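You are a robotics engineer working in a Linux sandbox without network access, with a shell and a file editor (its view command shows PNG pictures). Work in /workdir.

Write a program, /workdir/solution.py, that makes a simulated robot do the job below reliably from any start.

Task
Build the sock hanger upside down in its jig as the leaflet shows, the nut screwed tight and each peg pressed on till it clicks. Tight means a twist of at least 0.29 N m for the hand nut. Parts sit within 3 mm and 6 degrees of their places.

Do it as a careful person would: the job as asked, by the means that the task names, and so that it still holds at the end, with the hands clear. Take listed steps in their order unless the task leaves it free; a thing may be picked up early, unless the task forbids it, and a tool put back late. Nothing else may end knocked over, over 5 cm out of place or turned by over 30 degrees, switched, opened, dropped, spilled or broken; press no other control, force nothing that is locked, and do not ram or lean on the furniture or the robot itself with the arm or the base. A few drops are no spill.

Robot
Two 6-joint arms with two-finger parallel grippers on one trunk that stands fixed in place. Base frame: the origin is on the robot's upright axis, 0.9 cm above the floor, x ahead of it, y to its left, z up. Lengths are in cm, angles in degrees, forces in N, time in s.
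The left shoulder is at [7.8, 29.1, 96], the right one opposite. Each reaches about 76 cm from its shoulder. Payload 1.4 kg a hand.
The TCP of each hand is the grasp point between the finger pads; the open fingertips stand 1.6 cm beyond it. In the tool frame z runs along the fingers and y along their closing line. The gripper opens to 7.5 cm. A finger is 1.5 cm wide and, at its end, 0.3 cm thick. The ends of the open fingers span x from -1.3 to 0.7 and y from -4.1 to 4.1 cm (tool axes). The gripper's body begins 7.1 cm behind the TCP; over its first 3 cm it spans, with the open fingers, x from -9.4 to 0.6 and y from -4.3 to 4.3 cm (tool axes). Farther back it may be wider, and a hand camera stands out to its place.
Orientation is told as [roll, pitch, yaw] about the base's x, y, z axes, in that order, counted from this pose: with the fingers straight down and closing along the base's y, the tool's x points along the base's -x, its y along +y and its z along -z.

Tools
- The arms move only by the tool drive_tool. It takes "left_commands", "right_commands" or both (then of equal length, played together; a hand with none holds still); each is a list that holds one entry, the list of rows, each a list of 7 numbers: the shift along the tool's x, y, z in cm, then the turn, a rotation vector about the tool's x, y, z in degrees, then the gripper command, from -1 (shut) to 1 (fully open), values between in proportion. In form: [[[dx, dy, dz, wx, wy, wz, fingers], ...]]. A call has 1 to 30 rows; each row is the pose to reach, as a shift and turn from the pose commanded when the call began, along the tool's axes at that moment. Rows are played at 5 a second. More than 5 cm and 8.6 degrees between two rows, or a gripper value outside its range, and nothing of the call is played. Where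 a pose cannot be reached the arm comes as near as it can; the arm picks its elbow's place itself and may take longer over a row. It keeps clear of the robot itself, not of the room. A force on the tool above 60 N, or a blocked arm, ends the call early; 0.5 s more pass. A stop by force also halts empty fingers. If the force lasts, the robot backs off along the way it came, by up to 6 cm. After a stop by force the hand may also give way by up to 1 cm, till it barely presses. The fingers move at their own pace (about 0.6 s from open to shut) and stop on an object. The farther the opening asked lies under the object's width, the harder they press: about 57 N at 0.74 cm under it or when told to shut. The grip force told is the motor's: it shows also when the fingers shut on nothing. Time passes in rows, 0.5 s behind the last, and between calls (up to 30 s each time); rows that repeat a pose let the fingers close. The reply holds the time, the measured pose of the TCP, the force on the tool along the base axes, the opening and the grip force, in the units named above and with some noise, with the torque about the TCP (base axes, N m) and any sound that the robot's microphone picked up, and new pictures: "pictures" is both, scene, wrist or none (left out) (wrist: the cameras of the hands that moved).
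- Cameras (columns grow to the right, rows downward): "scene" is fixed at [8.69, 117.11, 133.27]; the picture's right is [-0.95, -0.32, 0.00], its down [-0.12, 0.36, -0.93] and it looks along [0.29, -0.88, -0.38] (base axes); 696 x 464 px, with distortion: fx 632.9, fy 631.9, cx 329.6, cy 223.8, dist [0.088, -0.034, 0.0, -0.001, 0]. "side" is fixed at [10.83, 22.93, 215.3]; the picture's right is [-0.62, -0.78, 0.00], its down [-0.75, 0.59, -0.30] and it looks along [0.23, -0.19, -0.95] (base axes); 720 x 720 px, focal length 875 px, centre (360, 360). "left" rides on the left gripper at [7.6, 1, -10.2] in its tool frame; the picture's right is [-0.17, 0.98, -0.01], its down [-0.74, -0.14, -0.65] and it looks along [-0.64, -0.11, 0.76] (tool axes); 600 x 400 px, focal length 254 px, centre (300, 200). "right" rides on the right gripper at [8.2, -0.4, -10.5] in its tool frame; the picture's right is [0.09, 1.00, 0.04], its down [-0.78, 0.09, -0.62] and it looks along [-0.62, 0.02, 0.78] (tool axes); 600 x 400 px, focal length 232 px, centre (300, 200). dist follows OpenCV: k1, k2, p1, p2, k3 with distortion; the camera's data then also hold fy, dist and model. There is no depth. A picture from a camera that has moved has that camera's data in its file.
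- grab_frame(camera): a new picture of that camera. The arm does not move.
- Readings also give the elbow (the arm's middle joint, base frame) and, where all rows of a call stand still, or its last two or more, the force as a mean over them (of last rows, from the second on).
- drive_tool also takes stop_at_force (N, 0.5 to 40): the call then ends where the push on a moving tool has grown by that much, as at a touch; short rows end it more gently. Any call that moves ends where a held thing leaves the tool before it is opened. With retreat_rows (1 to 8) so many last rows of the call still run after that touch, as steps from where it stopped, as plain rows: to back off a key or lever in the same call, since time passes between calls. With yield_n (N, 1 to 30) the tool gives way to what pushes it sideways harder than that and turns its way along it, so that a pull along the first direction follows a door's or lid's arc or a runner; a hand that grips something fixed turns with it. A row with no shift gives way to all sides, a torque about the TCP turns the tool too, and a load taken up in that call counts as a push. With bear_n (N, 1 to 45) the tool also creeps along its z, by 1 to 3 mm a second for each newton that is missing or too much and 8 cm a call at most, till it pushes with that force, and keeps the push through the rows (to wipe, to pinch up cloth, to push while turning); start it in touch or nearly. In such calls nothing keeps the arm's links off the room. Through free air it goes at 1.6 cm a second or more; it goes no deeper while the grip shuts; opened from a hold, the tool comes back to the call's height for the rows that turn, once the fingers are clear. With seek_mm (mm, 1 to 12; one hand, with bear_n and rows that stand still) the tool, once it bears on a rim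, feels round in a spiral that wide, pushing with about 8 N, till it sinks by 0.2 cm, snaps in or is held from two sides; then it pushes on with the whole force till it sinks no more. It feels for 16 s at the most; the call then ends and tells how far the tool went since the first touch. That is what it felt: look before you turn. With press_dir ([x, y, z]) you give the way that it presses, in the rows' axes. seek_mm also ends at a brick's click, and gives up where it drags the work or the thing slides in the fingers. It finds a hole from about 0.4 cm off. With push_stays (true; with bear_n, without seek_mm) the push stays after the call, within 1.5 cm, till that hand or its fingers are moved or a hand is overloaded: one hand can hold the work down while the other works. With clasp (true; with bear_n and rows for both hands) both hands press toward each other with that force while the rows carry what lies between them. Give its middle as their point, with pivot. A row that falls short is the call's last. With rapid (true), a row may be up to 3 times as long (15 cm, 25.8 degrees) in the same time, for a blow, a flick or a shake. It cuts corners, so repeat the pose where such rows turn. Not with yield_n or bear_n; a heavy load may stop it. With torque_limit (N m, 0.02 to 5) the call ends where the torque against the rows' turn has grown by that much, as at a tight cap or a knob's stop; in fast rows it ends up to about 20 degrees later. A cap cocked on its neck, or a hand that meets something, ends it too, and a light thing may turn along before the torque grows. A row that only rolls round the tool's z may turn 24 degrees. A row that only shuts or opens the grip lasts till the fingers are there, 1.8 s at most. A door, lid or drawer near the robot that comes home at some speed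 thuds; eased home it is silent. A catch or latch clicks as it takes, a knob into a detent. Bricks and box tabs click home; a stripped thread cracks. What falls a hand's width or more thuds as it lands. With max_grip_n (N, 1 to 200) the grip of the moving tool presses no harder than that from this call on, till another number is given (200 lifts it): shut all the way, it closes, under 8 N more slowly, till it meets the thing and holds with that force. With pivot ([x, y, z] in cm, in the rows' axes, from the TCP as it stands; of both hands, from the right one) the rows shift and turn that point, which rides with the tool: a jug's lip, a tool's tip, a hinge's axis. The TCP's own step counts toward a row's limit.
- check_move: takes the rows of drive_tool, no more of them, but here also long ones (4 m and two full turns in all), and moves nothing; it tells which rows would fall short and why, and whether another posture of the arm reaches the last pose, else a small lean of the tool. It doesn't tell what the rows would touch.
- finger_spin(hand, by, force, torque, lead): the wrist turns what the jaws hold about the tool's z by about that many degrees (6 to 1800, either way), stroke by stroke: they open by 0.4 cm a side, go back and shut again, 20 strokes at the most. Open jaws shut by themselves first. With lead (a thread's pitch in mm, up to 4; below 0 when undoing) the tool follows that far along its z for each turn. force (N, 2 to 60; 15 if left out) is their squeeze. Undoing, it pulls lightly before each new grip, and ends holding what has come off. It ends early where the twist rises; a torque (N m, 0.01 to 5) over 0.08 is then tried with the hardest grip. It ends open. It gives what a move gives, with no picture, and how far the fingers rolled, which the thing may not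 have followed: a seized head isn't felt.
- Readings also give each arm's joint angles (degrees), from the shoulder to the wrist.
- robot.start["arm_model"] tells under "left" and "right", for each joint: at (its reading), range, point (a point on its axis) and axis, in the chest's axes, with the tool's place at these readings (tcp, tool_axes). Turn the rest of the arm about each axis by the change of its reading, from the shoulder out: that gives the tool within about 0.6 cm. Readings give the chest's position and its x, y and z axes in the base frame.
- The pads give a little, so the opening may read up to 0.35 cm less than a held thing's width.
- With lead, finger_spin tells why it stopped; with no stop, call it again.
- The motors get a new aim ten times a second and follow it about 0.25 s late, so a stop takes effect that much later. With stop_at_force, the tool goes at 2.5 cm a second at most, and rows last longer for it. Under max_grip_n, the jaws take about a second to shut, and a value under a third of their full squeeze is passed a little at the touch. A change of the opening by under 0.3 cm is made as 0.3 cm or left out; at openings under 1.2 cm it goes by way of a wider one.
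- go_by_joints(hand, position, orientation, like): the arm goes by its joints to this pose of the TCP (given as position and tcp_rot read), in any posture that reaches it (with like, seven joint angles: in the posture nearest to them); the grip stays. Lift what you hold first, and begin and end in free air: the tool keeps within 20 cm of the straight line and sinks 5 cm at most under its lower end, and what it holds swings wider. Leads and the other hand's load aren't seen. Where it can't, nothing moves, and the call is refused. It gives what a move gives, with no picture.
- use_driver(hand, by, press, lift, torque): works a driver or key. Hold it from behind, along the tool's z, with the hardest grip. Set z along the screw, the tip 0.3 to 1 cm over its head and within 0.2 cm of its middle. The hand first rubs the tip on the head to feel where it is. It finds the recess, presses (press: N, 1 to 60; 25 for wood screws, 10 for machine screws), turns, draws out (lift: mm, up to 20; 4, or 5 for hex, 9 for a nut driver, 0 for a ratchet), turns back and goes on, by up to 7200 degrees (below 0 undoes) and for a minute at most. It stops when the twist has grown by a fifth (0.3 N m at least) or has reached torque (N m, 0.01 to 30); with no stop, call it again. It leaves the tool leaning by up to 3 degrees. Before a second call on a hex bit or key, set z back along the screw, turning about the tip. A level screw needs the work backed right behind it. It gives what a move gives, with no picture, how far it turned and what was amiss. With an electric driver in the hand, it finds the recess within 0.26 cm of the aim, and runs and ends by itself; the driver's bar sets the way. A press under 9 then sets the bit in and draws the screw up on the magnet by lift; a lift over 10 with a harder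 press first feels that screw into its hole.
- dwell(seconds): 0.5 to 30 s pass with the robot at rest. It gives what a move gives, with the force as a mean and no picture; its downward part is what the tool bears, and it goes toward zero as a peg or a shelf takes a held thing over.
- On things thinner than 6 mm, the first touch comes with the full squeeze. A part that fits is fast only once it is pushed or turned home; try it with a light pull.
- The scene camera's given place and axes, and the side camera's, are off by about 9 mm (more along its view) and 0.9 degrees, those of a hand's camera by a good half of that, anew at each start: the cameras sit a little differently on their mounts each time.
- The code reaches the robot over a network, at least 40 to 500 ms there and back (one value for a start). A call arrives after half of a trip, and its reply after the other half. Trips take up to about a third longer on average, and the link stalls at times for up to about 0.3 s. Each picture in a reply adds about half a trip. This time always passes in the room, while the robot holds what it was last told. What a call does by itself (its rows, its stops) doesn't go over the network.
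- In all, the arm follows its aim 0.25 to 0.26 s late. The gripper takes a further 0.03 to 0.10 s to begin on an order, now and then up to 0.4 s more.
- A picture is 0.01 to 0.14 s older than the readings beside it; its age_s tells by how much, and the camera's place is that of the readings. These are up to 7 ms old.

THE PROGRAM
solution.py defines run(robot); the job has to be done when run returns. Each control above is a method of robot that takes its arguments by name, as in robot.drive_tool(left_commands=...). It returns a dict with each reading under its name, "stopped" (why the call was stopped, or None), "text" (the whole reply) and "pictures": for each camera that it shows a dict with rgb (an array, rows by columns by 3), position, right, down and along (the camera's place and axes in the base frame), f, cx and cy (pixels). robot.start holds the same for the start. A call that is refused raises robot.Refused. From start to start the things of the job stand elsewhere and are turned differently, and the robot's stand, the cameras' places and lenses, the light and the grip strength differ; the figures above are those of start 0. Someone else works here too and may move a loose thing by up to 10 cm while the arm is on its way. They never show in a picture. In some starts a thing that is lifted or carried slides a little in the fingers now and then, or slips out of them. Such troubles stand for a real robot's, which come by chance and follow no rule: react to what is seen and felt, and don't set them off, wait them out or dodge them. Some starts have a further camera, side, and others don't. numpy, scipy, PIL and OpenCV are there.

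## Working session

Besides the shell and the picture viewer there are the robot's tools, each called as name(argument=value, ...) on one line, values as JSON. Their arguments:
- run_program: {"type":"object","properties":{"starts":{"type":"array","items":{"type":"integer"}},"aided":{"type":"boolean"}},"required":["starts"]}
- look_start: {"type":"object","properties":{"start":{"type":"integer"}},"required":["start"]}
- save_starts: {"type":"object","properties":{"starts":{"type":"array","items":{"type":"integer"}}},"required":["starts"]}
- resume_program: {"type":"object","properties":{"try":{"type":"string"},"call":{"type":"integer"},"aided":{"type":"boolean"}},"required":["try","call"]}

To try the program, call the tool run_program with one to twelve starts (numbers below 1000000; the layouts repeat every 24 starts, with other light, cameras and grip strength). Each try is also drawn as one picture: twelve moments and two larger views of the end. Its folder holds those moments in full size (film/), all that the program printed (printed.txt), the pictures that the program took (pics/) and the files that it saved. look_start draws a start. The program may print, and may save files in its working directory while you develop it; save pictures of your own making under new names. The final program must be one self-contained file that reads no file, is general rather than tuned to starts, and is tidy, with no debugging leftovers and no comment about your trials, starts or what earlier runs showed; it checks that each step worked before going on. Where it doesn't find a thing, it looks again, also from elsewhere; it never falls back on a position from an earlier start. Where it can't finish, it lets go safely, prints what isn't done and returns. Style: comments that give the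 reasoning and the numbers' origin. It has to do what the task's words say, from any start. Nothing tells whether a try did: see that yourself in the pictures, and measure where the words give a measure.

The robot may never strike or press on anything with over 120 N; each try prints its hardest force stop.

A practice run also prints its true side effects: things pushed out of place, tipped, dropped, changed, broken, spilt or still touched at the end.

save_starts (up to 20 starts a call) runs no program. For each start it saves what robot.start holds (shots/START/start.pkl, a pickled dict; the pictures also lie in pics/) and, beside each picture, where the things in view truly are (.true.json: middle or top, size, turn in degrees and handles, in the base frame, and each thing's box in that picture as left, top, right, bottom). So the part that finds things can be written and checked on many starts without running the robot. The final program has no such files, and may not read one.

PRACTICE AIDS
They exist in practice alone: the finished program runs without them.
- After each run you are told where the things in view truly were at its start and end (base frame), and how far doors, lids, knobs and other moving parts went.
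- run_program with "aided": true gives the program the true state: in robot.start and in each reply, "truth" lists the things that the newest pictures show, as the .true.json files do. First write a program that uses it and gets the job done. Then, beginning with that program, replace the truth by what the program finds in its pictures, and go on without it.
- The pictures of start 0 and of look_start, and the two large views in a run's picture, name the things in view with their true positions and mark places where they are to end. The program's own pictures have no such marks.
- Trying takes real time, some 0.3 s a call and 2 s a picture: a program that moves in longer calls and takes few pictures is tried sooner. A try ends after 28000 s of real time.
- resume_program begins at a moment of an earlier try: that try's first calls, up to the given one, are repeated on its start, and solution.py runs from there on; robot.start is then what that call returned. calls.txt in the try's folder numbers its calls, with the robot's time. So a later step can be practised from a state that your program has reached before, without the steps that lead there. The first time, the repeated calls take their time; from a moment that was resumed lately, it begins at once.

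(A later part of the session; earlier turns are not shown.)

```bash
cd /workdir && cat src/65_handling.py src/68_fasten.py
```

```text
# ---------------------------------------------------------------------------
# Handling: picking a part up, laying it down, and getting it onto its pin
# ---------------------------------------------------------------------------

# How far the pin, screw or stud that a part goes onto stands above the part's seat.
PIN_TOPS = {"arm": PIN_HEIGHT, "disc": SCREW_HEIGHT - ARM_HEIGHT, "nut": SCREW_HEIGHT - ARM_HEIGHT - DISC_HEIGHT,
            "peg": STUD_HEIGHT}


class Handler(Finder):
    def hole(self, part):
        """The mouth of a part's hole, in its own frame."""
        return X * ARM_HOLE * self.scale * (part.kind == "arm")

    def pick(self, leg):
        hand, part, grasp = leg.hand, leg.part, leg.grasp
        dbg("PICK", part.kind, part.material, hand.side, grasp.label, leg.skew, part.position, "cost %.1f" % leg.cost, "seat" if leg.seat else "relay")  #DBG

        approach, span, _ = grasp.askew(part.kind, *leg.skew)

        def tool(rise):
            return nudged(bearing(part) @ approach, Z * rise)

        planned = tool(0)
        self.travel(hand, hand.model.links_for(tool(3.5)), span * self.scale + SPARE, picture=True)
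        picture = hand.picture()
        self.track(hand, picture, hand.fingers, 30)
        self.scan(hand, picture)
        moved = inverse(planned) @ tool(0)
        if part not in self.things or norm(moved[:3, 3]) > 1.2 or norm(turn_of(moved[:3, :3])) > 15:
            raise Setback(f"the {part.kind} is not where it was")
        for _ in range(3):
            hand.settle(tool(1.5), within=0.35)
            self.estimator.loosen(part, doubt((0.1, 0.1, 0.02), 1))
            self.look(hand, [part])
            if norm((hand.model.pose - tool(0))[:2, 3]) < 0.35:
                break
        else:
            raise Setback(f"the hand does not get over the {part.kind}")
        if leg.skew[1] or hand.model.links[2] < -42 and part.kind != "arm":
            self.scoop(hand, part, grasp, tool(0))
        else:
            hand.move(tool(0))
            hand.settle(tool(0), within=0.12)
            self.shut(hand, part, grasp, tool(0))
        self.take(hand, part, grasp)
        hand.move(nudged(hand.model.pose, Z * 3.5), picture=True)
        self.check_hold(hand)
        dbg("  lifted gap", hand.gap, truth_of(part, self.scale))  #DBG

    def scoop(self, hand, part, grasp, tool):
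        """Shut the fingers with their tips bearing lightly on the floor: for a leaning grip, or a stretched, unsteady arm."""
        hand.follow([hand.model.links_for(tool), hand.model.links_for(nudged(tool, -Z * 0.6)) + hand.push_offset(tool[:3, 3], -Z * 2)])
        dbg("    scoop err", hand.model.pose[:3, 3] - tool[:3, 3])  #DBG
        for opening in np.arange(hand.gap - 1, grasp.width, -1.2):
            hand.grip(opening)
        dbg("    scoop err", hand.model.pose[:3, 3] - tool[:3, 3])  #DBG
        self.shut(hand, part, grasp, hand.model.pose)

    def shut(self, hand, part, grasp, tool):
        """Shut the fingers on a part, if they have got to their pose, and check that it is between them."""
        dbg("    at grasp err", hand.model.pose[:3, 3] - tool[:3, 3], truth_of(part, self.scale))  #DBG
        if norm((hand.model.pose - tool)[:3, 3]) > 0.55:
            raise Setback(f"the fingers do not get around the {part.kind}")
        hand.grip(0)
        if not max(0.2, grasp.width * self.scale - 0.75) < hand.gap < grasp.width * self.scale + 0.3:
            dbg("  gap", hand.gap)  #DBG
            hand.grip(max(hand.gap, grasp.width * self.scale) + SPARE)
            raise Setback(f"the fingers have missed the {part.kind}")

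    def take(self, hand, part, grasp):
        """From now on the part rides with the hand, squared up and centred between its fingers."""
        pinch = grasp.pinch[:3, 3]
        frame = inverse(hand.model.pose) @ part.pose @ pose(pinch)
        frame = nudged(frame, -Y * frame[1, 3], swing(frame[:3, :3] @ (frame[1, :3] * grasp.square), Y))
        part.frame, part.holder, part.mounted, hand.held = frame @ pose(-pinch), hand.model, False, part
        self.estimator.put(part, doubt((0.15, 0.07, 0.15), (2, 4, 2)))

    def check_hold(self, hand):
        """Find the held part in the fingers anew: it may have slid, or slipped out."""
        part, picture = hand.held, hand.picture()
        if hand.gap < 0.2:
            raise Setback(f"the {part.kind} is not in the fingers")
        if part.kind == "peg" and hand.gap < 3:  # the pads have rolled it till its sides or its jaws' backs lie flat on them
            along = part.frame[:3, 2]
            side = unit(np.cross(Y, along))
            frames = [pose(part.frame[:3, 3], np.array([x, np.cross(along, x), along]).T) for x in (side, np.cross(along, side))]
            merits = []
            for part.frame in frames:
                merits.append(self.fit(hand, picture, part).merit)
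            part.frame = frames[np.argmax(merits)]
        slides = [((slide, 0.02, slide), (0.5, 2 + 10 * slide, 0.5)) for slide in (0.05, 0.3, 0.8)]
        fits = [self.fit(hand, picture, part, doubt(*slide, hand.model.pose[:3, :3])) for slide in slides]
        best = np.argmax([fit.merit - 0.05 * rank for rank, fit in enumerate(fits)])
        self.estimator.loosen(part, doubt(*slides[best]))
        # Glare may take half of its edges, and the hub may hide nearly all of it.
        if not self.track(hand, picture, part, support=0.45) and fits[0].outline > 70:
            raise Setback(f"the {part.kind} sits oddly in the fingers")

    def let_go(self, hand, seat=None):
        """Take the push off, open the fingers and rise clear; the part stays where it is, or settles on its seat."""
        part = hand.held
        hand.relax()
        part.frame, part.holder, hand.held = part.pose, None, None
        self.estimator.put(part, doubt(0.2, 3))
        if seat:
            goal = seat.pose(self.scale)
            axes = goal[:3, :3] if part.kind == "arm" else turn(swing(part.pose[:3, 2], Z)) @ part.pose[:3, :3]
            # A nut that is not yet screwed on, or a peg that has not clicked, stands about 6 mm high.
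            part.frame, part.mounted, seat.part = pose(goal[:3, 3] + Z * 0.6 * (not seat.fast), axes), True, part
            slack = doubt((0.05, 0.05, 0.05 if seat.fast else 0.3), (0.5, 0.5, 5 if part.kind == "peg" else 1))
            self.estimator.put(part, slack, seat.base)
        hand.grip(hand.gap + SPARE)
        hand.move(nudged(hand.model.pose, Z * 3.5), picture=True)

    def lay_down(self, hand, tool):
        """Put the held part down with the tool at this pose, after a look that the spot is still free."""
        part = hand.held
        self.travel(hand, hand.model.links_for(nudged(tool, Z * 3.5)), picture=True)
        self.scan(hand, hand.picture())
        cloud = apply(tool @ part.frame, CLOUDS[part.kind] * self.scale)
        if self.heights(cloud, PARTS).any():
            raise Setback("something lies on the spot")
        tool = nudged(tool, Z * (self.table - cloud[:, 2].min()))
        hand.move(tool)
        hand.settle(tool, within=0.15, tries=1)
        self.let_go(hand)
        middle = self.middle(part)
        part.frame, slack = self.resting(part.kind, middle, heading(part.pose[:3, 2 if part.kind == "peg" else 0]), part)
        self.estimator.put(part, slack, self.jig)
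        part.trust = 0.5
        self.scan(hand, hand.picture())
        dbg("  laid", part in self.things, truth_of(part, self.scale))  #DBG

    def rake(self, part, seats):
        """Slide a part along with the shut fingertips, and find it anew; tells whether there was a way to."""
        stroke, before = self.planner.stroke_for(part, seats), self.middle(part)
        if stroke is None:
            return False
        hand, tool, shift = stroke
        self.travel(hand, hand.model.links_for(nudged(tool, Z * 3.5)), 0, picture=True)
        self.scan(hand, hand.picture())
        if part not in self.things or norm(self.middle(part) - before) > 1.2:
            raise Setback(f"the {part.kind} is not where it was")
        tool = nudged(tool, self.middle(part) - before)
        hand.settle(nudged(tool, Z * 0.8), within=0.2)
        press = hand.push_offset(apply(tool, SHUT_TIP.mean(0)), -Z * 3)
        path = [hand.model.links_for(nudged(tool, shift * share)) for share in np.linspace(0, 1, 14)]
        hand.follow(path[:1] + [links + press for links in path] + [hand.model.links_for(nudged(tool, shift + Z * 3.5))], picture=True)
        dbg("  RAKED", truth_of(part, self.scale), "yaw before", heading(part.pose[:3, 2 * (part.kind == "peg")]))  #DBG
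        part.frame = nudged(part.frame, shift)
        self.lose(part)
        self.scan(hand, hand.picture())
        return True

    def over_seat(self, leg, rise):
        """The tool's pose that holds the part upright, this high over its seat."""
        goal = leg.seat.pose(self.scale)
        if leg.part.kind != "arm":  # a round part goes on at the heading that was planned for the tool
            axes = (leg.end @ leg.part.frame)[:3, :3]
            goal = pose(goal[:3, 3], turn(swing(axes[:, 2], goal[:3, 2])) @ axes)
        return nudged(goal, Z * rise) @ inverse(leg.part.frame)

    def miss(self, part, seat):
        return apply(part.pose, self.hole(part)) - apply(seat.pose(self.scale), self.hole(part))

    def rattle(self, amount):
        """The hanger sits loosely in its jig, so it may have shifted as a whole."""
        self.estimator.loosen_together([thing for thing in self.things if thing.mounted], self.hub.position,
                                       amount**2 * doubt((0.02, 0.02, 0.01), (0.05, 0.05, 0.3)))

    def sight(self, leg):
        """How far the held part's hole is from its seat, by one picture of both."""
        hand, part, base = leg.hand, leg.part, leg.seat.base
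        self.estimator.loosen(part, doubt((0.03, 0.02, 0.03), (0.3, 0.7, 0.3)))
        self.estimator.loosen(base, doubt((0.01, 0.01, 0.005), (0.03, 0.03, 0.1)))
        self.rattle(1)
        picture = hand.picture()
        if not self.track(hand, picture, part, 1):
            self.check_hold(hand)
        for thing in self.things:
            if thing.mounted:
                self.track(hand, picture, thing, 1 if thing is base else 5, 0.45 if thing is self.hub else 0.6)
        return self.miss(part, leg.seat)

    def thread(self, leg):
        """Get the held part's hole over its pin, which leaves about a millimetre of room; gives the height of its landing.

        The part is set down on the pin's top in small hops. Resting there, its height is known, so one picture
        tells the miss in both level directions. Each landing that fails rules out a spot, so the aim moves on.
        """
        hand, part = leg.hand, leg.part
        top = PIN_TOPS[part.kind] * self.scale
        # From how far off the hole finds the pin, the dips that hint at that and prove it, and the push that it
        # takes. A peg's socket grips its stud at once, so only its giving way to a push tells that it is on.
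        catch, doubtful, sure, push = (0.14, (-0.6, 0.6), 0.15, 8) if part.kind == "peg" else (0.065, (0.06, 0.3), 0.22, 3)
        self.travel(hand, hand.model.links_for(self.over_seat(leg, top + 2.2)), picture=True)
        hand.heard_snap = False
        self.check_hold(hand)
        self.look(hand, [self.jig])
        self.rattle(2)
        miss = self.sight(leg)
        spots = level_grid((0, 0), 0.6, 0.025).reshape(-1, 3)[:, :2]
        untried, aim, slide, levels, bias = np.ones(len(spots)), np.zeros(2), np.zeros(2), [], np.zeros(3)
        for _ in range(5):
            for _ in range(3):
                hand.move(nudged(self.over_seat(leg, top + 0.6), bias), picture=True)
                miss = self.sight(leg)
                dbg("  hover", miss, truth_of(part, self.scale))  #DBG
                if norm((miss - bias)[:2]) < 0.4 and miss[2] < top + 1.2:
                    break
            for _ in range(6):
                hole = apply(part.frame, self.hole(part))
                target = apply(leg.seat.pose(self.scale), self.hole(part)) + bias + (*(aim - slide), top)
                hand.line_up(hole, target, catch / 2)
                hand.land(hole, target)
                hand.sink(hole, 2, 0.4, 2)
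                miss = self.sight(leg)
                dbg("  land", miss, "want", bias + (*aim, top), truth_of(part, self.scale))  #DBG
                level = miss[2]
                if doubtful[0] < top + bias[2] - level < doubtful[1] and norm(miss[:2]) < 0.45:  # see whether it goes on
                    hand.sink(hole, push, 0.4, 2.5)
                    miss = self.sight(leg)
                    dbg("  sink", miss, truth_of(part, self.scale))  #DBG
                beside = norm(miss[:2]) > 0.5 or part.kind == "peg" and max(top + bias[2], level) - miss[2] > 0.7
                if hand.heard_snap or max(top + bias[2], level) - miss[2] > sure and not beside:
                    return level
                if norm(miss[:2]) > 0.7 or not -0.4 < miss[2] - top < 0.8:
                    break
                ray = unit(target - hand.model.camera[:3, 3])
                spread = 0.2**2 * np.outer(ray, ray) + np.diag([0.05, 0.05, 0.08])**2  # a picture tells little of range
                gain = spread[2] / spread[2, 2]
                levels.append(level - top)
                landed = (miss - gain * (miss[2] - top))[:2]
                slide = np.clip(slide + 0.4 * (landed - aim), -0.2, 0.2)
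                bias, spread = gain * max(np.median(levels[-4:]), -0.05), (spread - np.outer(gain, spread[2]))[:2, :2]
                untried *= 1 - 0.8 * ramp(norm(spots - landed), 1.4 * catch, 0.6 * catch)
                chance = untried * np.exp(-np.sqrt((spots @ np.linalg.inv(spread) * spots).sum(1)))
                aim = spots[ndimage.gaussian_filter(chance.reshape(49, 49), 26 * catch).argmax()]
                if angle_between(part.pose[:3, 2], Z) > 3.5:
                    break
            hand.move(nudged(hand.model.pose, Z * (top + 1 - self.miss(part, leg.seat)[2])))
        raise Setback(f"the {part.kind} did not find its pin")

    def lower(self, leg):
        """Slide an arm or the disc down its pin. An arm that rests on the hub's ribs is rubbed across till it drops between them."""
        height = self.miss(leg.part, leg.seat)[2]
        for rub in (2.5, 3.5, 4.5, 5):
            if height < 0.35:
                return
            leg.hand.sink(apply(leg.part.frame, self.hole(leg.part)), 1.5, min(height, 0.8), 2, rub * (leg.part.kind == "arm"))
            height = self.sight(leg)[2]
            dbg("  lower", self.miss(leg.part, leg.seat), truth_of(leg.part, self.scale))  #DBG
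        if height > 0.9:
            raise Setback(f"the {leg.part.kind} does not go down")



# ---------------------------------------------------------------------------
# Fastening: the nut's thread and the pegs' snaps
# ---------------------------------------------------------------------------

class Fastener(Handler):
    # In N cm. While the nut runs down, the twist reads up to 25 too high; so this makes sure of the 29 that are
    # asked. Once the nut is down, a step of 14 degrees adds about 30, and the thread bears over 140.
    TIGHT = 58

    def grips_on(self, seat, low, high, width):
        """The ways to grip a round part on its seat: a hand, a grasp, and its longest clockwise run of yaws."""
        grips, middle = [], seat.pose(self.scale)[:3, 3]
        for hand, tilt in itertools.product(self.hands, (0, 12, 24, 34, 42)):
            grasp, runs = Grasp(0, low, high, 0, tilt, width, 0), [[]]
            for yaw in range(180, -180, -7):
                tool = pose(middle, turn(Z * yaw)) @ grasp.tool
                links = hand.model.links_for(np.array([tool, nudged(tool, Z * 4.5)]))
                if joint_room(links).min() > 4 and self.cost_at(hand, links[0], width + SPARE, self.obstacles(hand, seat.part)) < 3:
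                    runs[-1].append(yaw)
                else:
                    runs.append([])
            if any(runs):
                grips.append((hand, grasp, max(runs, key=len)))
        if not grips:
            raise Setback(f"no hand reaches the {seat.part.kind}")
        return grips

    def watch(self, hand, seat):
        """See how far down a part on its seat has come; tells whether it showed."""
        self.estimator.loosen(seat.part, doubt((0.02, 0.02, 0.15), 0.2))
        self.rattle(3)
        return self.look(hand, [self.jig, self.hub, seat.base, seat.part])[-1]

    def tighten(self, seat):
        """Screw the nut down stroke by stroke. The tool has to lean to reach it, so it swings about the screw."""
        nut = seat.part
        hand, grasp, yaws = max(self.grips_on(seat, 0.4, 1.3, 2 * NUT_RADIUS), key=lambda grip: len(grip[2]) - 8 * grip[1].cost)
        opening = grasp.width * self.scale + 1.5 * SPARE
        dbg("TIGHTEN", hand.side, grasp.label, yaws[0], yaws[-1])  #DBG

        def path(angles, rise):
            return [hand.model.links_for(pose(nut.position + Z * rise, turn(Z * yaw)) @ grasp.tool) for yaw in angles]

        self.travel(hand, path(yaws, 3.5)[0], opening, picture=True)
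        for _ in range(10 * 360 // (7 * len(yaws))):  # the thread is about eight turns long
            self.watch(hand, seat)
            dbg("  stroke", self.miss(nut, seat), truth_of(nut, self.scale))  #DBG
            tool = pose(nut.position, turn(Z * yaws[0])) @ grasp.tool
            hand.settle(tool, within=0.16)
            self.shut(hand, nut, grasp, tool)
            tight = hand.turn_till(path(yaws[2::2], -0.1), self.TIGHT)
            hand.relax()
            hand.grip(opening)
            if tight:
                hand.move(nudged(hand.model.pose, Z * 3.5), picture=True)
                self.watch(hand, seat)
                dbg("  TIGHT", self.miss(nut, seat), truth_of(nut, self.scale))  #DBG
                return self.miss(nut, seat)[2] < 0.4
            hand.follow(path(yaws[::-1], 0.2), picture=True)
        return False

    def click(self, hand, peg, leans=(0,)):
        """Press a peg that stands on its stud, harder each time, till it snaps home; tells whether it did."""
        joints, start, foot = hand.model.joints, hand.model.pose, peg.position
        # Push fits take up to 38 N, and about four fifths of the commanded force get past the joints' friction.
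        offsets = [hand.strongest_push(foot, force, leans) for force in np.geomspace(9, 50, 16)]
        with contextlib.suppress(Setback):
            for offset in offsets:
                if offset is None or hand.heard_snap or norm((hand.model.pose - start)[:3, 3]) > 3.5:
                    break
                hand.play([joints + offset])
                dbg("  press %.0f" % (np.geomspace(9, 50, 16)[[o is offset for o in offsets].index(True)]), hand.reply[hand.side + "_force"], (hand.model.pose - start)[:3, 3], hand.heard_snap)  #DBG
        return hand.heard_snap

    def press_home(self, seat):
        """A level tool presses with only 20 N; for more, grip the peg anew from above, with the fingertips on its socket."""
        peg = seat.part
        hand, grasp, yaws = min(self.grips_on(seat, 1.5, 4.2, 2 * PEG_RADIUS), key=lambda grip: grip[1].cost + 1 / len(grip[2]))
        yaw, opening = yaws[len(yaws) // 2], grasp.width * self.scale + 2 * SPARE
        dbg("PRESS", hand.side, grasp.label, yaws[0], yaws[-1])  #DBG

        def tool(rise):  # a loose peg may lean on its stud
            return pose(peg.position, turn(swing(Z, peg.pose[:3, 2])) @ turn(Z * yaw)) @ pose(Z * rise) @ grasp.tool

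        self.travel(hand, hand.model.links_for(tool(5.5)), opening, picture=True)
        self.watch(hand, seat)
        hand.settle(tool(4.5), within=0.3)
        hand.settle(tool(0), within=0.16)
        self.shut(hand, peg, grasp, tool(0))
        if angle_between(peg.pose[:3, 2], Z) > 4:
            peg.frame = pose(peg.position, turn(swing(peg.pose[:3, 2], Z)) @ peg.pose[:3, :3])
            hand.move(tool(0))
        hand.heard_snap = False
        self.click(hand, peg, range(0, 25, 3))
        hand.relax()
        hand.grip(opening)
        hand.move(nudged(hand.model.pose, Z * 5.5), picture=True)
        return self.watch(hand, seat) and norm(self.miss(peg, seat)) < 0.15 or hand.heard_snap
```

```bash
cd /workdir && cat src/40_hand.py src/25_kit.py
```

```text
# ---------------------------------------------------------------------------
# A hand: its motion, its readings and the room that it takes up
# ---------------------------------------------------------------------------

class Setback(Exception):
    """A step did not work; the job looks again and tries anew."""


def tool_reading(reply, side):
    axes = Rotation.from_euler("xyz", reply[side + "_tcp_rot"], degrees=True).as_matrix()
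    return pose(reply[side + "_position"], axes @ DOWN)


def finger_points():
    """Points on the +y finger, each with the room it wants: little at the tip, which the camera guides."""
    out = []
    for z in (1.58, 1.15, 0.6, 0.0, -0.6, -1.3, -2.2, -3.1, -4.0, -5.3, -6.3):
        far = np.interp(z, (-5.3, -4.0, -1.06, 1.58), (-9.4, -5.6, -2.93, -0.7))
        inner, outer = (np.interp(z, (-5.0, -1.06, 1.58), ys) for ys in ((0.33, 0.07, 0.0), (2.4, 0.75, 0.28)))
        room = np.interp(z, (-5.3, 0.0, 1.58), (0.7, 0.3, 0.22))
        out += [(x, y, z, room) for x in np.linspace(far, 0.55, 3 if z > 1 else 5 if z > -1 else 8) for y in (inner, outer)]
    return np.array(out)


def body_points(camera):
    """The same for the gripper's body, its motor, and the camera on its rod; round parts count as balls."""
    palm = [(x, y, z, 0.8) for x in np.linspace(-9.4, 0.6, 8) for y in np.linspace(-4.3, 4.3, 7) for z in (-7.1, -9.3)]
    motor = [(x, y, z, 1.0) for z in range(-20, -9, 2) for x, y, _ in circle(3.0, 0, -4.4, sides=10)]
    middle = camera[:3, 3] - camera[:3, 2]
    cube = [(*(middle + camera[:3, :3] @ corner), 1.2) for corner in itertools.product((-1.2, 0, 1.2), repeat=3)]
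    rod = [(x, middle[1], middle[2], 1.8) for x in np.linspace(0, middle[0], 6)]
    return np.array(palm + motor + cube + rod)


class Hand:
    OPEN = 7.5
    # Measured on the robot: a joint trails its command by about this much before friction lets it
    # move, downward and upward, and this is its stiffness in N cm per degree.
    LEAD = np.array([[-0.4, -1.8, -1.2, -1.4, -1.0, -0.95], [0.35, 1.35, 0.95, 1.2, 1.05, 0.9]])
    STIFFNESS = np.array([80, 80, 80, 10, 10, 10]) * 100 * RAD
    PULSE_GAIN = np.array([0.25, 0.5, 0.5, 0.38, 0.28, 0.38])  # the share of a one-row pulse, beyond the lead, that it follows
    PULSE_SCATTER = np.array([0.09, 0.25, 0.25, 0.14, 0.08, 0.1])
    FINGER_POINTS = finger_points()

    def __init__(self, robot, side, estimator):
        self.robot, self.side, self.estimator = robot, side, estimator
        view = robot.start["pictures"][side]
        u, _, v = np.linalg.svd(np.transpose([view["right"], view["down"], view["along"]]))
        self.model = estimator.add_arm(side, inverse(tool_reading(robot.start, side)) @ pose(view["position"], u @ v))
        self.gains = white_balance(view["rgb"])
        self.fingers = Thing("fingers", fingers_at(self.OPEN), "dark", pose(), self.model, False)
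        self.palm = Thing("palm", PALM, "dark", pose(), self.model, False)
        self.body = body_points(self.model.bracket)
        self.park = np.array([60 if side == "left" else -60, -12, 14, 80, 0, 0.0])  # folded, out to its side
        self.berth = Thing("berth", PALM, "dark", chain(side, self.park)[0], scales=False)
        self.friction, self.held, self.opening = self.LEAD.copy(), None, self.OPEN
        self.strayed = self.heard_snap = False
        self.threshold = 1.2 * self.LEAD  # the pulse that just moves a joint
        self.read(robot.start)
        self.aim = self.model.joints.copy()

    @property
    def parked(self):
        return np.abs(self.model.links - self.park).max() < 8

    @property
    def lead(self):
        return self.lead_at(self.model.joints)

    def lead_at(self, joints):
        """The shoulder's friction grows with its load, that is, with how far out the wrist stands."""
        reach = max(norm((chain(self.side, joints)[1][4] - MOUNT[self.side])[:2]), 22)
        return self.friction + np.outer((-0.042, 0.027), np.eye(6)[1]) * (reach - 40)

    def learn(self, moved, share):
        """Correct the leads by how far the joints trail that have just moved up (1) or down (-1), unless one is held back."""
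        excess = (self.aim - self.model.joints - self.lead) * (moved == [[-1], [1]])
        if (excess * moved).max() < 1.0:
            self.friction = np.clip(self.friction + share * np.clip(excess, -0.7, 0.7), self.LEAD - 0.6, self.LEAD + 0.6)

    def read(self, reply):
        self.reply, self.gap = reply, reply[self.side + "_finger_gap"]
        self.heard_snap |= "snap" in reply["text"]
        self.estimator.arm_moved(self.model, solve_joints(self.side, tool_reading(reply, self.side)))
        self.fingers.shape = fingers_at(self.gap)
        log_call(self, reply)  #DBG

    def points(self, links, gap):
        """The tool's pose at these joint angles, points on the hand and forearm, and the room each wants."""
        tool, pivots, axes = chain(self.side, links)
        finger = self.FINGER_POINTS + (0, gap / 2, 0, 0)
        local = np.vstack([finger, finger * (1, -1, 1, 1), self.body])
        balls = np.vstack([pivots[4], pivots[4] + 5 * axes[4], np.linspace(pivots[2], pivots[3], 5)])
        skin = (balls[:, None] + 4 * np.vstack([np.eye(3), -np.eye(3)])).reshape(-1, 3)
        points = apply(self.model.mount, np.vstack([apply(tool, local[:, :3]), skin]))
        return self.model.mount @ tool, points, np.append(local[:, 3], np.full(len(skin), 1.5))

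    def play(self, aims, opening=None, picture=False, pace=1.0, **options):
        """Command a series of motor angles, in rows short enough for the robot."""
        self.opening = self.opening if opening is None else min(opening, self.OPEN)
        steps = []
        for last, aim in zip([self.aim, *aims], aims):
            for count in itertools.count(1):
                between = np.linspace(last, aim, count + 1)
                tools = [chain(self.side, joints)[0] for joints in between]
                moves = [inverse(a) @ b for a, b in zip(tools, tools[1:])]
                if all(norm(m[:3, 3]) < 4.7 * pace and np.trace(m) > 2 + 2 * math.cos(7.8 * pace * RAD) for m in moves):
                    break
            steps += zip(between[1:], tools[1:])
        while steps:
            start, rows = inverse(chain(self.side, self.aim)[0]), []
            while steps and len(rows) < 30 and (not rows or norm(rows[-1][3:6]) < 100):
                self.aim, tool = steps.pop(0)
                move = start @ tool
                rows.append([float(value) for value in (*move[:3, 3], *turn_of(move[:3, :3]), 2 * self.opening / self.OPEN - 1)])
            if picture and not steps:
                options["pictures"] = "wrist"
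            self.read(self.robot.drive_tool(**{self.side + "_commands": [rows]}, **options))
            if self.reply["stopped"] or "out of reach" in self.reply["text"]:
                self.aim, self.strayed = self.model.joints.copy(), True
                raise Setback(f"the {self.side} arm stopped: {self.reply['stopped'] or 'out of reach'}")

    def resync(self):
        """After a stop the commanded pose is unknown; an absolute move to where the hand is makes it known."""
        if self.strayed:
            self.aim, self.strayed = self.model.joints.copy(), False
            with contextlib.suppress(self.robot.Refused):
                self.read(self.robot.go_by_joints(hand=self.side, position=self.reply[self.side + "_position"],
                                                  orientation=self.reply[self.side + "_tcp_rot"]))

    def follow(self, path, share=1.0, **options):
        """Take the joints along a path of true angles, leading each by what its friction holds back."""
        before = last = self.model.joints
        lead, aims = self.aim - before, []
        for links in path:
            joints = self.model.joints_for(links)
            step = joints - last
            # A joint that is to rest gets half its lead, so that the motors' noise doesn't shift it.
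            lead, former = np.where(np.abs(step) > 0.05, share * np.where(step < 0, *self.lead_at(joints)), lead / 2), lead
            if not aims or np.abs(lead - former).max() > 1.5:
                aims.append(last + 0.8 * lead)
            aims.append(joints + lead)
            last = joints
        aims = list(np.clip(aims, JOINT_MIN, JOINT_MAX))
        final = np.abs(aims[-1] - aims[-2]).max()
        if final > 3:  # slow down at the end, or the arm would coast past
            aims.insert(-1, aims[-1] + (aims[-2] - aims[-1]) / final)
        self.play(aims, **options)
        went = self.model.joints - before
        log_lead(self, went, step)  #DBG
        if self.held or self.opening > 0:  # or else the fingers are at work, and that holds them back too
            self.learn(np.sign(step) * (np.minimum(went * np.sign(step), np.abs(step)) > 0.25), 0.15)

    def move(self, tool, **options):
        """Move the tool straight to a pose."""
        start = self.model.pose
        shift, spin = tool[:3, 3] - start[:3, 3], turn_of(tool[:3, :3] @ start[:3, :3].T)
        count = int(max(norm(shift) / 2.5, norm(spin) / 7)) + 1
        self.follow([self.model.links_for(nudged(start, shift * k / count, spin * k / count))
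                     for k in range(1, count + 1)], **options)

    def settle(self, tool, within, tries=4):
        """Correct by the readings till the fingertips are where the pose puts them; height counts half."""
        weights = np.diag([1, 1, 0.5])
        for _ in range(tries):
            at = apply(self.model.pose, Z)
            miss = weights @ (apply(tool, Z) - at)
            if norm(miss) < within:
                break
            if norm(miss) > 0.7:
                self.move(tool, share=0.9)
            else:
                self.pulse(self.small_step(weights @ jacobian(self.side, self.model.links, at)[:3], miss))

    def small_step(self, effects, miss):
        """A step of the joints that makes up for a miss. Each joint that moves adds scatter, so few are used."""
        options = []
        for used in map(list, itertools.chain(*(itertools.combinations(range(6), n + 1) for n in range(len(miss))))):
            wanted = np.zeros(6)
            wanted[used] = np.linalg.lstsq(np.vstack([effects[:, used], 0.02 * np.eye(len(used))]), np.pad(miss, (0, len(used))), rcond=None)[0]
            scatter = (self.PULSE_SCATTER * ramp(np.abs(wanted), 0.02, 0.06) + 0.3 * np.abs(wanted)) * norm(effects.T)
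            options.append((norm(np.hstack([scatter, 2 * (miss - effects @ wanted), 0.05 * wanted])), wanted))
        wanted = min(options, key=lambda option: option[0])[1]
        return wanted / max(1, norm(wanted))

    def pulse(self, wanted):
        """Make small steps by a short pulse, which the joints follow only in part: that is finer than a steady command."""
        before, way = self.model.joints, ((wanted > 0).astype(int), np.arange(6))
        share = ramp(np.abs(wanted), 0.02, 0.06)
        self.play([before + share * self.threshold[way] + wanted / self.PULSE_GAIN, before + wanted + self.lead.mean(0)])
        short = wanted - (self.model.joints - before)
        self.threshold[way] += share * np.clip(0.4 * short / self.PULSE_GAIN, -0.3, 0.3)
        self.threshold = self.LEAD * np.clip(self.threshold / self.LEAD, 0.6, 2.4)
        dbg('     pulse want', wanted, 'got', self.model.joints - before)  #DBG

    def lift(self, step):
        """Raise the hand a little by the shoulder alone; friction holds the other joints just where they are."""
        before = self.model.joints
        aim = before + self.lead.mean(0)
        aim[1] = before[1] + self.lead[0, 1] - step
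        self.play([aim])
        self.learn(-np.eye(6)[1], 0.5)

    def line_up(self, point, target, within):
        """Bring a point of the tool to where the shoulder alone will let it down on the target."""
        for count in range(10):
            at = apply(self.model.pose, point)
            rates = jacobian(self.side, self.model.links, at)[:3]
            landing = np.eye(3)[:2] - np.outer(rates[:2, 1] / rates[2, 1], Z)
            miss = landing @ (target - at)
            dbg('     line', -miss, 'air %.2f' % (at - target)[2])  #DBG
            wanted = self.small_step(landing @ rates, miss)
            air = (at - target)[2] + min(rates[2] @ wanted, 0)
            if air < 0.1:
                self.lift((air - 0.3) / rates[2, 1])
            elif norm(miss) > within + 0.003 * count:
                self.pulse(wanted)
            else:
                break

    def shaken(self, aim, strength):
        """Rows that shake the wrist about a command: that frees its friction, so a part can centre itself."""
        return [aim + strength * self.LEAD[1] * (0, 0, 0, pitch, swivel, pitch) for pitch, swivel in
                ((1, 0), (-1, 1), (1, -1), (-1, 1), (0, -1), (0, 0))]

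    def land(self, point, target):
        """Let a point of the tool down by the shoulder, till it bears on the target or has dropped past it."""
        at = apply(self.model.pose, point)
        middle = self.model.joints + self.lead.mean(0)
        down = np.eye(6)[1] * (self.lead[1, 1] + ((target - at)[2] - 0.7) / jacobian(self.side, self.model.links, at)[2, 1])
        # The wrist leans against the landing, but by less than would move it in the air.
        brace = np.clip(self.push_offset(at, -Z * 2), 0.6 * self.lead[0], 0.6 * self.lead[1]) * (0, 0, 0, 1, 1, 1)
        self.play([middle + 0.5 * down, middle + down, middle + down + brace])
        for _ in range(3):  # where friction has held the shoulder back, go on for as long as the point sinks
            height = apply(self.model.pose, point)[2]
            if height > target[2] + 0.12:
                self.play([self.aim + 0.45 * np.eye(6)[1]])
            if apply(self.model.pose, point)[2] > height - 0.05 and height < target[2] + 0.6:
                break

    def sink(self, point, force, depth, strength, rub=0):
        """Push a point of the tool straight down with a light force, shaking the wrist.

        With rub, it first rubs along the closing line with that force, and twists by as many degrees, while the push grows.
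        """
        joints, tool, at = self.model.joints, self.model.pose, apply(self.model.pose, point)
        step = self.model.links_for(nudged(tool, -Z * depth)) - self.model.links
        lead = np.where(step < 0, *self.lead) * ramp(np.abs(step), 0, 0.2) * (0, 1, 1, 0.5, 0, 0)
        down, across = step + lead + self.push_offset(at, -Z * force), self.push_offset(at, tool[:3, 1] * rub)
        twist = self.model.links_for(pose(at, turn(Z * rub)) @ pose(-at) @ tool) - self.model.links
        rubbing = [joints + down * (0.35 + 0.04 * row) + across * math.sin(1.3 * row) + twist * math.sin(0.8 * row) for row in range(16 * (rub > 0))]
        self.play(rubbing + [joints + down] + self.shaken(joints + down, strength), picture=True)

    def push_offset(self, point, force):
        """How far beyond their angles the joints must be commanded to press with a force at a point."""
        return jacobian(self.side, self.model.links, point)[:3].T @ force / RAD / self.STIFFNESS

    def strongest_push(self, point, force, leans):
        """The offsets that press down with a force, or None: the robot counts a tool that trails by 40 degrees as blocked.

        A push that leans outward, along the fingers, bends the soft wrist less.
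        """
        outward = unit((point - MOUNT[self.side]) * (1, 1, 0))
        offsets = (self.push_offset(point, force * (outward * math.tan(lean * RAD) - Z)) for lean in leans)
        return next((offset for offset in offsets if norm(offset @ chain(self.side, self.model.links)[2]) < 40), None)

    def turn_till(self, path, twist):
        """Turn clockwise step by step till it takes this twist (N cm); tells whether it did.

        Only the wrist's last joint is asked: the others' friction is far greater than the twist.
        """
        for links in path:
            self.follow([links])
            dbg("     twist %.0f" % (self.STIFFNESS * (self.aim - self.model.joints - self.lead[1]))[5])  #DBG
            if (self.STIFFNESS * (self.aim - self.model.joints - self.lead[1]))[5] > twist:
                return True
        return False

    def relax(self):
        """Command the joints to where they are, so that they push no more."""
        self.resync()
        with contextlib.suppress(Setback):
            self.play([self.model.joints + self.lead.mean(0)])
        self.resync()

    def rest(self):
        """A stop of the other arm sets this one's command to its readings too; so make it that already."""
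        self.resync()
        if np.abs(self.aim - self.model.joints).max() > 0.3:
            self.play([self.model.joints])

    def grip(self, opening, picture=False):
        self.play([self.aim] * 2, opening, picture)

    def picture(self):
        data = self.reply["pictures"].get(self.side) or self.robot.grab_frame(camera=self.side)["pictures"][self.side]
        picture = Picture(data, self.gains, self.model)
        picture.hidden = picture.mask([self.fingers, self.palm], 1.0, 3)
        return picture


# ---------------------------------------------------------------------------
# The kit. Its dimensions were measured in close pictures from many sides, at
# the size at which a hanger arm is 14.4 cm long; the estimator finds the size
# of the kit at hand. Each part has its origin in the middle of its foot and z
# upward, as it will sit in the hanger.
# ---------------------------------------------------------------------------

PLATE = 0.8  # thickness of the jig's base and of the pin board
DECK = 7.6  # height of the jig's posts and of the hub's plate, on which the arms lie
PIN_RADIUS, PIN_HEIGHT, SCREW_HEIGHT = 2.86, 1.05, 3.1  # on the hub
ARM_HALF_WIDTH, ARM_HEIGHT, ARM_HOLE, ARM_STUDS = 0.75, 1.07, -6.065, {"yellow": -0.765, "blue": 5.98}
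DISC_RADIUS, DISC_HEIGHT = 2.76, 0.8
NUT_RADIUS, NUT_HEIGHT = 1.31, 1.54
PEG_RADIUS, PEG_LENGTH = 0.805, 5.33
STUD_RADIUS, STUD_HEIGHT = 0.27, 0.91
LEAFLET_LEAN = 29
TABLE_GUESS = 74.0  # a usual table; it only starts the search, and the cameras find the true height


def stud(foot, x=0.0, y=0.0, height=STUD_HEIGHT, radius=STUD_RADIUS):
    return lathe([(radius, foot), (radius, foot + height)], x, y, 12)


PEG_JAW = ([(0.46, 1.27), (0.74, 1.27), (0.57, 3.08), (0.21, 3.08)],
           [(0, 3.08), (0.57, 3.08), (0.635, 4.2), (0.32, PEG_LENGTH), (0, 4.98)])
SHAPES = {
    "jig": Shape([solid @ turn(Z * 45).T for solid in (box(-12.97, 12.97, -12.97, 12.97, 0, PLATE),
                                                       box(-3.81, 3.81, -3.81, 3.81, PLATE, 7.05))]
                 + four_times(box(9.7, 15.39, -1.1, 1.1, PLATE, DECK)), 0.6),
    "hub": Shape([lathe([(4.63, -0.39), (4.63, 0)], sides=64), lathe([(0.86, 0), (0.86, ARM_HEIGHT)]),
                  stud(ARM_HEIGHT, height=SCREW_HEIGHT - ARM_HEIGHT, radius=0.36)]
                 + four_times(stud(0, PIN_RADIUS, height=PIN_HEIGHT))
                 + four_times(box(1.95, 4.42, 0.845, 1.1, 0, 0.62)) + four_times(box(1.95, 4.42, -1.1, -0.845, 0, 0.62)),
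                 0.27),
    "board": Shape([box(-8.15, 8.15, -8.15, 8.15, 0, PLATE)]
                   + [stud(PLATE, x, y, 0.7, 0.245) for x in (-5.48, 0, 5.48) for y in (-5.48, 0, 5.48)], 0.47),
    "leaflet": Shape([box(0, 0.3, -21, 21, 0, 30) @ turn(Y * LEAFLET_LEAN).T], 1.0),
    "arm": Shape([box(-7.2, 7.2, -ARM_HALF_WIDTH, ARM_HALF_WIDTH, 0, ARM_HEIGHT)]
                 + [stud(ARM_HEIGHT, x) for x in ARM_STUDS.values()], 0.27, [circle(0.34, ARM_HEIGHT, ARM_HOLE, sides=12)]),
    "disc": Shape([lathe([(DISC_RADIUS, 0), (DISC_RADIUS, DISC_HEIGHT)], sides=48)], 0.27,
                  [circle(0.41, DISC_HEIGHT, sides=12)]),
    "nut": Shape([lathe([(NUT_RADIUS, 0), (NUT_RADIUS, 1.3), (1.17, NUT_HEIGHT)]), stud(NUT_HEIGHT)], 0.19),
    "peg": Shape([lathe([(PEG_RADIUS, 0), (PEG_RADIUS, 1.27)])]
                 + [slab([(side * x, z) for x, z in outline], 0.578) for side in (1, -1) for outline in PEG_JAW], 0.17),
}
CLOUDS = {kind: SHAPES[kind].cloud(0.5) for kind in ("arm", "disc", "nut", "peg")}

# The robot's own shapes, measured the same way. A finger's origin lies on its pad, level with the TCP.
FINGER_TIP, FINGER_WAIST = (-0.7, 0.54, 0, 0.283, 1.58), (-2.93, 0.535, 0.066, 0.75, -1.06)
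FINGER_ROOT, FINGER_END = (-5.9, 0.595, 0.329, 2.337, -4.975), (-5.9, 0.595, 0.37, 2.52, -6.2)
SHUT_TIP = frustum((*FINGER_TIP[:2], -FINGER_TIP[3], *FINGER_TIP[3:]))[0]
PALM = Shape([box(-9.4, 0.7, -7, 7, -9, -5.7)], 5)  # as far as it hides things from its camera
SHELF = Shape([box(-9, 15, -42.5, 42.5, 79, 87.5), lathe([(5, 87), (5, 150)])], 5)  # the arms stand on it


@functools.lru_cache(64)
def fingers_at(gap):
    solids = frustum(FINGER_TIP, FINGER_WAIST), frustum(FINGER_WAIST, FINGER_ROOT, FINGER_END)
    return Shape([(solid + Y * gap / 2) * (1, side, 1) for side in (1, -1) for solid in solids], 0.27)
```

```bash
cd /workdir && cat src/90_dbg.py dev/ready.py dev/ck.py dev/build.py; cat src/20_shape.py; cat dev/t_stick.py; cat dev/plans.sh
```

```text
def draw_fit(im, fit, k, org=(0, 0)):
    if not hasattr(fit, 'dbg'): return
    pixels, normals, misses, left, found, trust, hits = fit.dbg
    if len(pixels) != len(fit.border): return
    for p, n, m, l, h, b in zip(pixels, normals, misses, left, hits, fit.border):
        q = (p + n * (m - l) + .5 - org) * k - .5
        cv2.circle(im, (int(q[0] * 8), int(q[1] * 8)), 6 if k < 2.5 else 9, ((0, 255, 0) if b else (255, 255, 0)) if h else ((0, 0, 255) if b else (255, 0, 255)), -1, cv2.LINE_AA, 3)


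def crop_fit(fit, size=400, more=()):
    pic = fit.picture
    px = fit.dbg[0] if hasattr(fit, 'dbg') else pic.project(fit.thing.position[None])[0]
    c = (px.min(0) + px.max(0)) / 2; r = max((px.max(0) - px.min(0)).max() / 2 + 8, 25)
    k = size / (2 * r); org = c - r + .5
    M = np.array([[k, 0, (.5 - org[0]) * k - .5], [0, k, (.5 - org[1]) * k - .5]])
    im = cv2.warpAffine(np.clip(pic.rgb[..., ::-1], 0, 255).astype(np.uint8), M, (size, size), flags=cv2.INTER_CUBIC)
    for f in (fit, *more): draw_fit(im, f, k, org)
    return im




import os, pickle, time, sys
np.set_printoptions(precision=2, suppress=True, linewidth=250, legacy="1.25")
DBG = dict(calls=-2, pic=None, n=0, im=None, on=True, truth=None, clock=0., setbacks=0, most=7)


def dbg(*a):
    if DBG['on']: print(*a, file=open('dbg.txt', 'a'))


def log_call(hand, r):
    DBG['calls'] += 1; DBG['truth'] = r.get('truth'); DBG['clock'] = r['clock']
    ex = [l for l in r['text'].split('\n') if l.strip() and not l.startswith(('left_', 'right_', 'chest', 'clock', 'left joints allow', 'right joints allow', 'pictures', 'picture'))]
    f = sys._getframe(2); names = []
    while f and len(names) < 4: names.append(f.f_code.co_name); f = f.f_back
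    if hasattr(hand, 'aim'):
        dbg('   .', 't%.1f' % r['clock'], hand.side[0], '<'.join(n for n in names if n not in ('play', 'follow')), hand.model.pose[:3, 3], 'lag', (hand.aim - hand.model.joints).round(1), 'F', r[hand.side + '_force'], 'gap', hand.gap, r['stopped'] or '', ex or '')


def flush_pic():
    if DBG['im'] is not None:
        os.makedirs('v', exist_ok=True); cv2.imwrite('v/%03d.jpg' % DBG['n'], DBG['im'], [cv2.IMWRITE_JPEG_QUALITY, 88])


def log_fit(hand, picture, fit):
    if not DBG['on']: return
    if DBG['pic'] is not picture:
        flush_pic(); DBG['pic'] = picture; DBG['n'] += 1
        DBG['im'] = cv2.resize(np.clip(picture.rgb[..., ::-1], 0, 255).astype(np.uint8), None, fx=2, fy=2, interpolation=cv2.INTER_CUBIC)
    if fit is not None and fit.outline > 15:
        draw_fit(DBG['im'], fit, 2)
        dbg('      v%d' % DBG['n'], fit.thing.kind, fit.thing.material, 'sup %.2f out %.0f shown %.2f sur %.1f' % (fit.support, fit.outline, fit.shown, fit.surprise), fit.change)


NAMES = dict(arm='hanger arm', disc='clamp disc', nut='hand nut', peg='swivel peg', hub='hanger hub', board='pin board')
MIDS = dict(arm=1.02, disc=0.41, nut=1.27, peg=2.68, hub=-1.63, board=0.8)


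def truth_of(thing, scale, frame=None):
    if not DBG['truth'] or thing.kind not in NAMES: return ''
    frame = thing.pose if frame is None else frame
    c = apply(frame, Z * MIDS[thing.kind] * scale)
    L = [t for t in DBG['truth'] if t['name'] == NAMES[thing.kind]]
    if not L: return ''
    t = min(L, key=lambda t: norm(t['centre'] - c))
    return 'TRUE-est %s tilt %s/%.0f yaw %s/%.0f foot %s' % (t['centre'] - c, t['tilt'], angle_between(frame[:3, 2], Z), t['yaw'], heading(frame[:3, 0]), t['foot_top_z'])


def log_lead(hand, went, step):
    if DBG['on']: print(hand.side, *np.concatenate([hand.model.joints, hand.aim - hand.model.joints, went, step]).round(2), file=open('lead.txt', 'a'))


def checkpoint(W, name, *more):
    rb = W.hands[0].robot
    if not DBG['on']: return
    for h in W.hands: h.robot = None
    tr, W.troubles = W.troubles, None
    import types
    m = sys.modules.setdefault(Thing.__module__, types.ModuleType(Thing.__module__))
    for k, v in globals().items():
        if isinstance(v, type) and v.__module__ == Thing.__module__: setattr(m, k, v)
    pickle.dump((W, *more), open(name + '.pkl', 'wb')); dbg("SAVED", name, "clock", DBG["clock"])
    for h in W.hands: h.robot = rb
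    W.troubles = tr


def restore(robot, path):
    import types
    m = sys.modules.setdefault(Thing.__module__, types.ModuleType(Thing.__module__))
    for k, v in globals().items():
        if isinstance(v, type) and v.__module__ == Thing.__module__: setattr(m, k, v)
    W, *more = pickle.load(open(path, 'rb'))
    for h in W.hands: h.robot = robot; h.__dict__.setdefault('heard_snap', False)
    W.troubles = (Setback, robot.Refused) if robot else (Setback,); W.planner.mistrust = collections.Counter()
    for m, seats in W.seats.items():
        for s in seats: s.__dict__.setdefault('fast', bool(s.part) and m in ('teal', 'orange')); s.__dict__.setdefault('tried', False)
    return (W, *more)




def run(robot):
    job = Job(robot)
    try:
        job.persist(job.survey); job.persist(job.take_stock)
        for k in range(7):
            try:
                if job.make_ready(): break
            except job.troubles as e:
                dbg('SETBACK', e); job.recover()
            checkpoint(job, 'ready%d' % k)
    finally:
        flush_pic()
import sys,glob; sys.path.insert(0,'/workdir/dev')
G={'__name__':'<run_path>'}; exec(compile(''.join(open(f).read() for f in sorted(glob.glob('/workdir/src/*.py'))),'solution.py','exec'),G); globals().update({k:v for k,v in G.items() if k!='__name__'})
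DBG['on']=False
import glob,sys,re
final='final' in sys.argv
extra=[a for a in sys.argv[1:] if a.endswith('.py')]
out=[]
for f in sorted(glob.glob('/workdir/src/*.py'))+extra:
    if final and '_dbg' in f: continue
    for l in open(f):
        if final and l.rstrip().endswith('#DBG'): continue
        out.append(l)
s=''.join(out).rstrip()+'\n'
compile(s,'solution.py','exec')
open('/workdir/solution.py','w').write(s); print(s.count('\n'),'lines')
# ---------------------------------------------------------------------------
# Shapes: every thing is a union of convex solids. The same solids give the
# edges to fit in pictures, what hides what, and the room the hands must keep.
# ---------------------------------------------------------------------------

def circle(radius, z, x=0.0, y=0.0, sides=24):
    angles = np.arange(sides) * 2 * math.pi / sides
    return np.stack([x + radius * np.cos(angles), y + radius * np.sin(angles), np.full(sides, z)], 1)


def lathe(profile, x=0.0, y=0.0, sides=24):
    """A solid of revolution, as a stack of rings, from (radius, height) pairs."""
    return np.array([circle(radius, z, x, y, sides) for radius, z in profile])


def frustum(*levels):
    """A stack of rectangles, each given as (x0, x1, y0, y1, z)."""
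    return np.array([[(x0, y0, z), (x1, y0, z), (x1, y1, z), (x0, y1, z)] for x0, x1, y0, y1, z in levels], float)


def box(x0, x1, y0, y1, z0, z1):
    return frustum((x0, x1, y0, y1, z0), (x0, x1, y0, y1, z1))


def slab(outline, half_width):
    """An outline in the x-z plane, drawn out along y."""
    return np.array([[(x, y, z) for x, z in outline] for y in (-half_width, half_width)], float)


def four_times(solid, first=0):
    return [solid @ turn(Z * (first + 90 * k)).T for k in range(4)]


class Shape:
    """Convex solids, with points sampled along their edges and along the rims of holes."""

    def __init__(self, solids, step, rims=()):
        self.corners = [solid.reshape(-1, 3) for solid in solids]
        self.centres = np.array([corners.mean(0) for corners in self.corners])
        self.radii = np.array([norm(c - m).max() for c, m in zip(self.corners, self.centres)])
        every = np.vstack(self.corners)
        self.middle = (every.min(0) + every.max(0)) / 2
        self.radius = norm(every - self.middle).max()
        self.planes = []
        edges = []  # start, end and the normals of the two faces
        for rings, centre in zip(solids, self.centres):
            onward = np.roll(rings, -1, 1)
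            sides = unit(np.cross(onward[1:] - rings[:-1], rings[1:] - onward[:-1]))
            sides *= np.sign(((rings[:-1] - centre) * sides).sum(-1))[..., None]
            caps = unit(np.cross(rings[[0, -1]], onward[[0, -1]]).sum(1))
            caps *= np.sign(((rings[[0, -1], 0] - centre) * caps).sum(-1))[:, None]
            normals = np.vstack([sides.reshape(-1, 3), caps])
            self.planes.append((normals, (rings.reshape(-1, 3) @ normals.T).max(0)))
            tiers = np.concatenate([caps[0] + 0 * sides[:1], sides, caps[1] + 0 * sides[:1]])
            edges.append(np.stack([rings, onward, tiers[:-1], tiers[1:]], 2).reshape(-1, 4, 3))
            edges.append(np.stack([rings[:-1], rings[1:], sides, np.roll(sides, 1, 1)], 2).reshape(-1, 4, 3))
        for rim in rims:
            edges.append(np.stack([rim, np.roll(rim, -1, 0), Z + 0 * rim, Z + 0 * rim], 1))
        edges = np.vstack(edges)
        lengths = norm(edges[:, 1] - edges[:, 0])
        counts = np.ceil(lengths / step + 0.01).astype(int)
        along = np.concatenate([(np.arange(n) + 0.5) / n for n in counts])[:, None]
        start, end, self.face_a, self.face_b = np.repeat(edges, counts, 0).transpose(1, 0, 2)
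        self.points = start + along * (end - start)
        self.tangents = unit(end - start)
        self.lengths = np.repeat(lengths / counts, counts)
        bend = (self.face_a * self.face_b).sum(1)
        self.is_rim = bend > 0.99999
        self.is_sharp = bend < 0.6  # flatter folds show only as an outline
        for normals, limits in self.planes:  # and seams between solids don't show at all
            for probes in (self.points + k * (self.face_a - self.face_b) for k in (0.02, -0.02)):
                self.is_sharp &= (probes @ normals.T - limits).max(1) > 0

    def hides(self, eye, points):
        """Which points lie behind the shape as seen from eye (all in the shape's frame)."""
        hidden = np.zeros(len(points), bool)
        reach = norm(points - eye)
        rays = (points - eye) / reach[:, None]
        offsets = self.centres - eye
        near = (offsets**2).sum(1) - (rays @ offsets.T)**2 < self.radii**2
        for k in np.flatnonzero(near.any(0)):
            normals, limits = self.planes[k]
            chosen = np.flatnonzero(near[:, k] & ~hidden)
            rate = rays[chosen] @ normals.T + 1e-12
            at = (limits - normals @ eye - 0.004) / rate
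            enter = np.where(rate < 0, at, 0).max(1, initial=0)
            leave = np.where(rate > 0, at, np.inf).min(1, initial=np.inf)
            hidden[chosen] = (enter < leave) & (enter < reach[chosen])
        return hidden

    def distances(self, points, within):
        """How far points are from the shape, never overrated; within at the most."""
        out = np.full(len(points), float(within))
        near = norm(points[:, None] - self.centres) - self.radii < within
        for k in np.flatnonzero(near.any(0)):
            normals, limits = self.planes[k]
            out[near[:, k]] = np.minimum(out[near[:, k]], (points[near[:, k]] @ normals.T - limits).max(1))
        return out

    def cloud(self, step):
        """The corners and edges, thinned to about one point a step."""
        points = np.vstack(self.corners + [self.points])
        return points[np.unique(np.round(points / step), axis=0, return_index=True)[1]]


import sys; sys.argv=sys.argv[:1]
exec(open('/workdir/dev/t_plan.py').read())
ims=[]
for n in (31,10,24,6):
    W=world(n); t0=time.time(); c=np.array([W.hub.position[0]+(8 if n!=29 else -3),W.hub.position[1]]).round()
    H=np.zeros((480,480),np.float32)
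    for t in W.things+[W.shelf]:
        if t.kind in PARTS: continue
        for co in t.shape.corners:
            P=apply(t.pose,co*(W.scale if t.scales else 1)); m=np.zeros_like(H); cv2.fillConvexPoly(m,cv2.convexHull(np.int32((P[:,1::-1]*2+240)*8)),float(P[:,2].max()-W.table),shift=3); H=np.maximum(H,m)
    Hd=cv2.dilate(H,np.ones((3,3),np.uint8))
    g=level_grid(c,24,1.0); ci=np.int32(g[...,:2]*2+240.5); floor=H[ci[...,0],ci[...,1]]; g[...,2]=W.table+floor+0.4
    cnt=np.zeros((2,)+floor.shape)
    for hi,h in enumerate(W.hands):
        fr=inverse(Grasp(-4.2,0.22,1.07,0,44,1.5,0).tool); F=h.FINGER_POINTS+(0,.75,0,0); cl=apply(fr,CLOUDS['arm'][::3]); loc=np.vstack([F,F*(1,-1,1,1),h.body])+(0,0,0,2); loc=np.vstack([loc,np.c_[cl,np.full(len(cl),.2)]]); SHUT_TIP=apply(fr,[c for c in SHAPES['arm'].corners[0] if c[0]>0])
        for sw,ti,ro in itertools.product(range(-60,61,15),(0,15,30,45,60,75),(0,-25,25,-50,50,-75,75,-90,90,-105,105)):
            A=tool_axes(heading(c-MOUNT[h.side][:2])+sw,ti)@turn(Z*ro); tip=min(SHUT_TIP@A.T,key=lambda c:c[2])
            T=np.tile(pose(axes=A),floor.shape+(1,1)); T[...,:3,3]=g-tip
            ok=(joint_room(h.model.links_for(T))>8)&(floor<1.2)
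            if not ok.any(): continue
            P=loc[:,:3]@A.T-tip; P[:,2]-=0.5*loc[:,3]; P=P[P[:,2]<13]
            cc=ci[ok][:,None]+np.int32(np.round(P[:,:2]*2))
            cnt[hi][ok]+=(P[:,2]+floor[ok][:,None]+0.4>Hd[cc[...,0],cc[...,1]]).all(1)
    im=np.zeros(floor.shape+(3,),np.uint8); f=lambda c:np.uint8(np.where(c>0,70+np.clip(np.log(c+1e-9)*36,0,185),0)); im[...,2]=f(cnt[0]); im[...,1]=f(cnt[1]); im[floor>1.2]=(255,0,0)
    im=cv2.resize(im.transpose(1,0,2)[::-1,::-1],None,fx=10,fy=10,interpolation=cv2.INTER_NEAREST)
    Pp=lambda q:np.int32(np.stack([245-(q[...,1]-c[1])*10,245-(q[...,0]-c[0])*10],-1))
    for t in W.things:
        for co in t.shape.corners: cv2.polylines(im,[cv2.convexHull(Pp(apply(t.pose,co*(W.scale if t.scales else 1))))],True,(255,255,255),1,cv2.LINE_AA)
    ims.append(im); print(n,time.time()-t0)
cv2.imwrite('/workdir/pics/m.png',np.vstack([np.hstack(ims[:2]),np.hstack(ims[2:])]))
#!/bin/bash
cd /workdir; python dev/build.py >/dev/null; (timeout 560 python dev/t_plan.py 1 10 15 17 24 26 > /tmp/p1.txt 2>&1 & timeout 560 python dev/t_plan.py 29 31 37 4 6 9 > /tmp/p2.txt 2>&1; wait); cat /tmp/p1.txt /tmp/p2.txt
```

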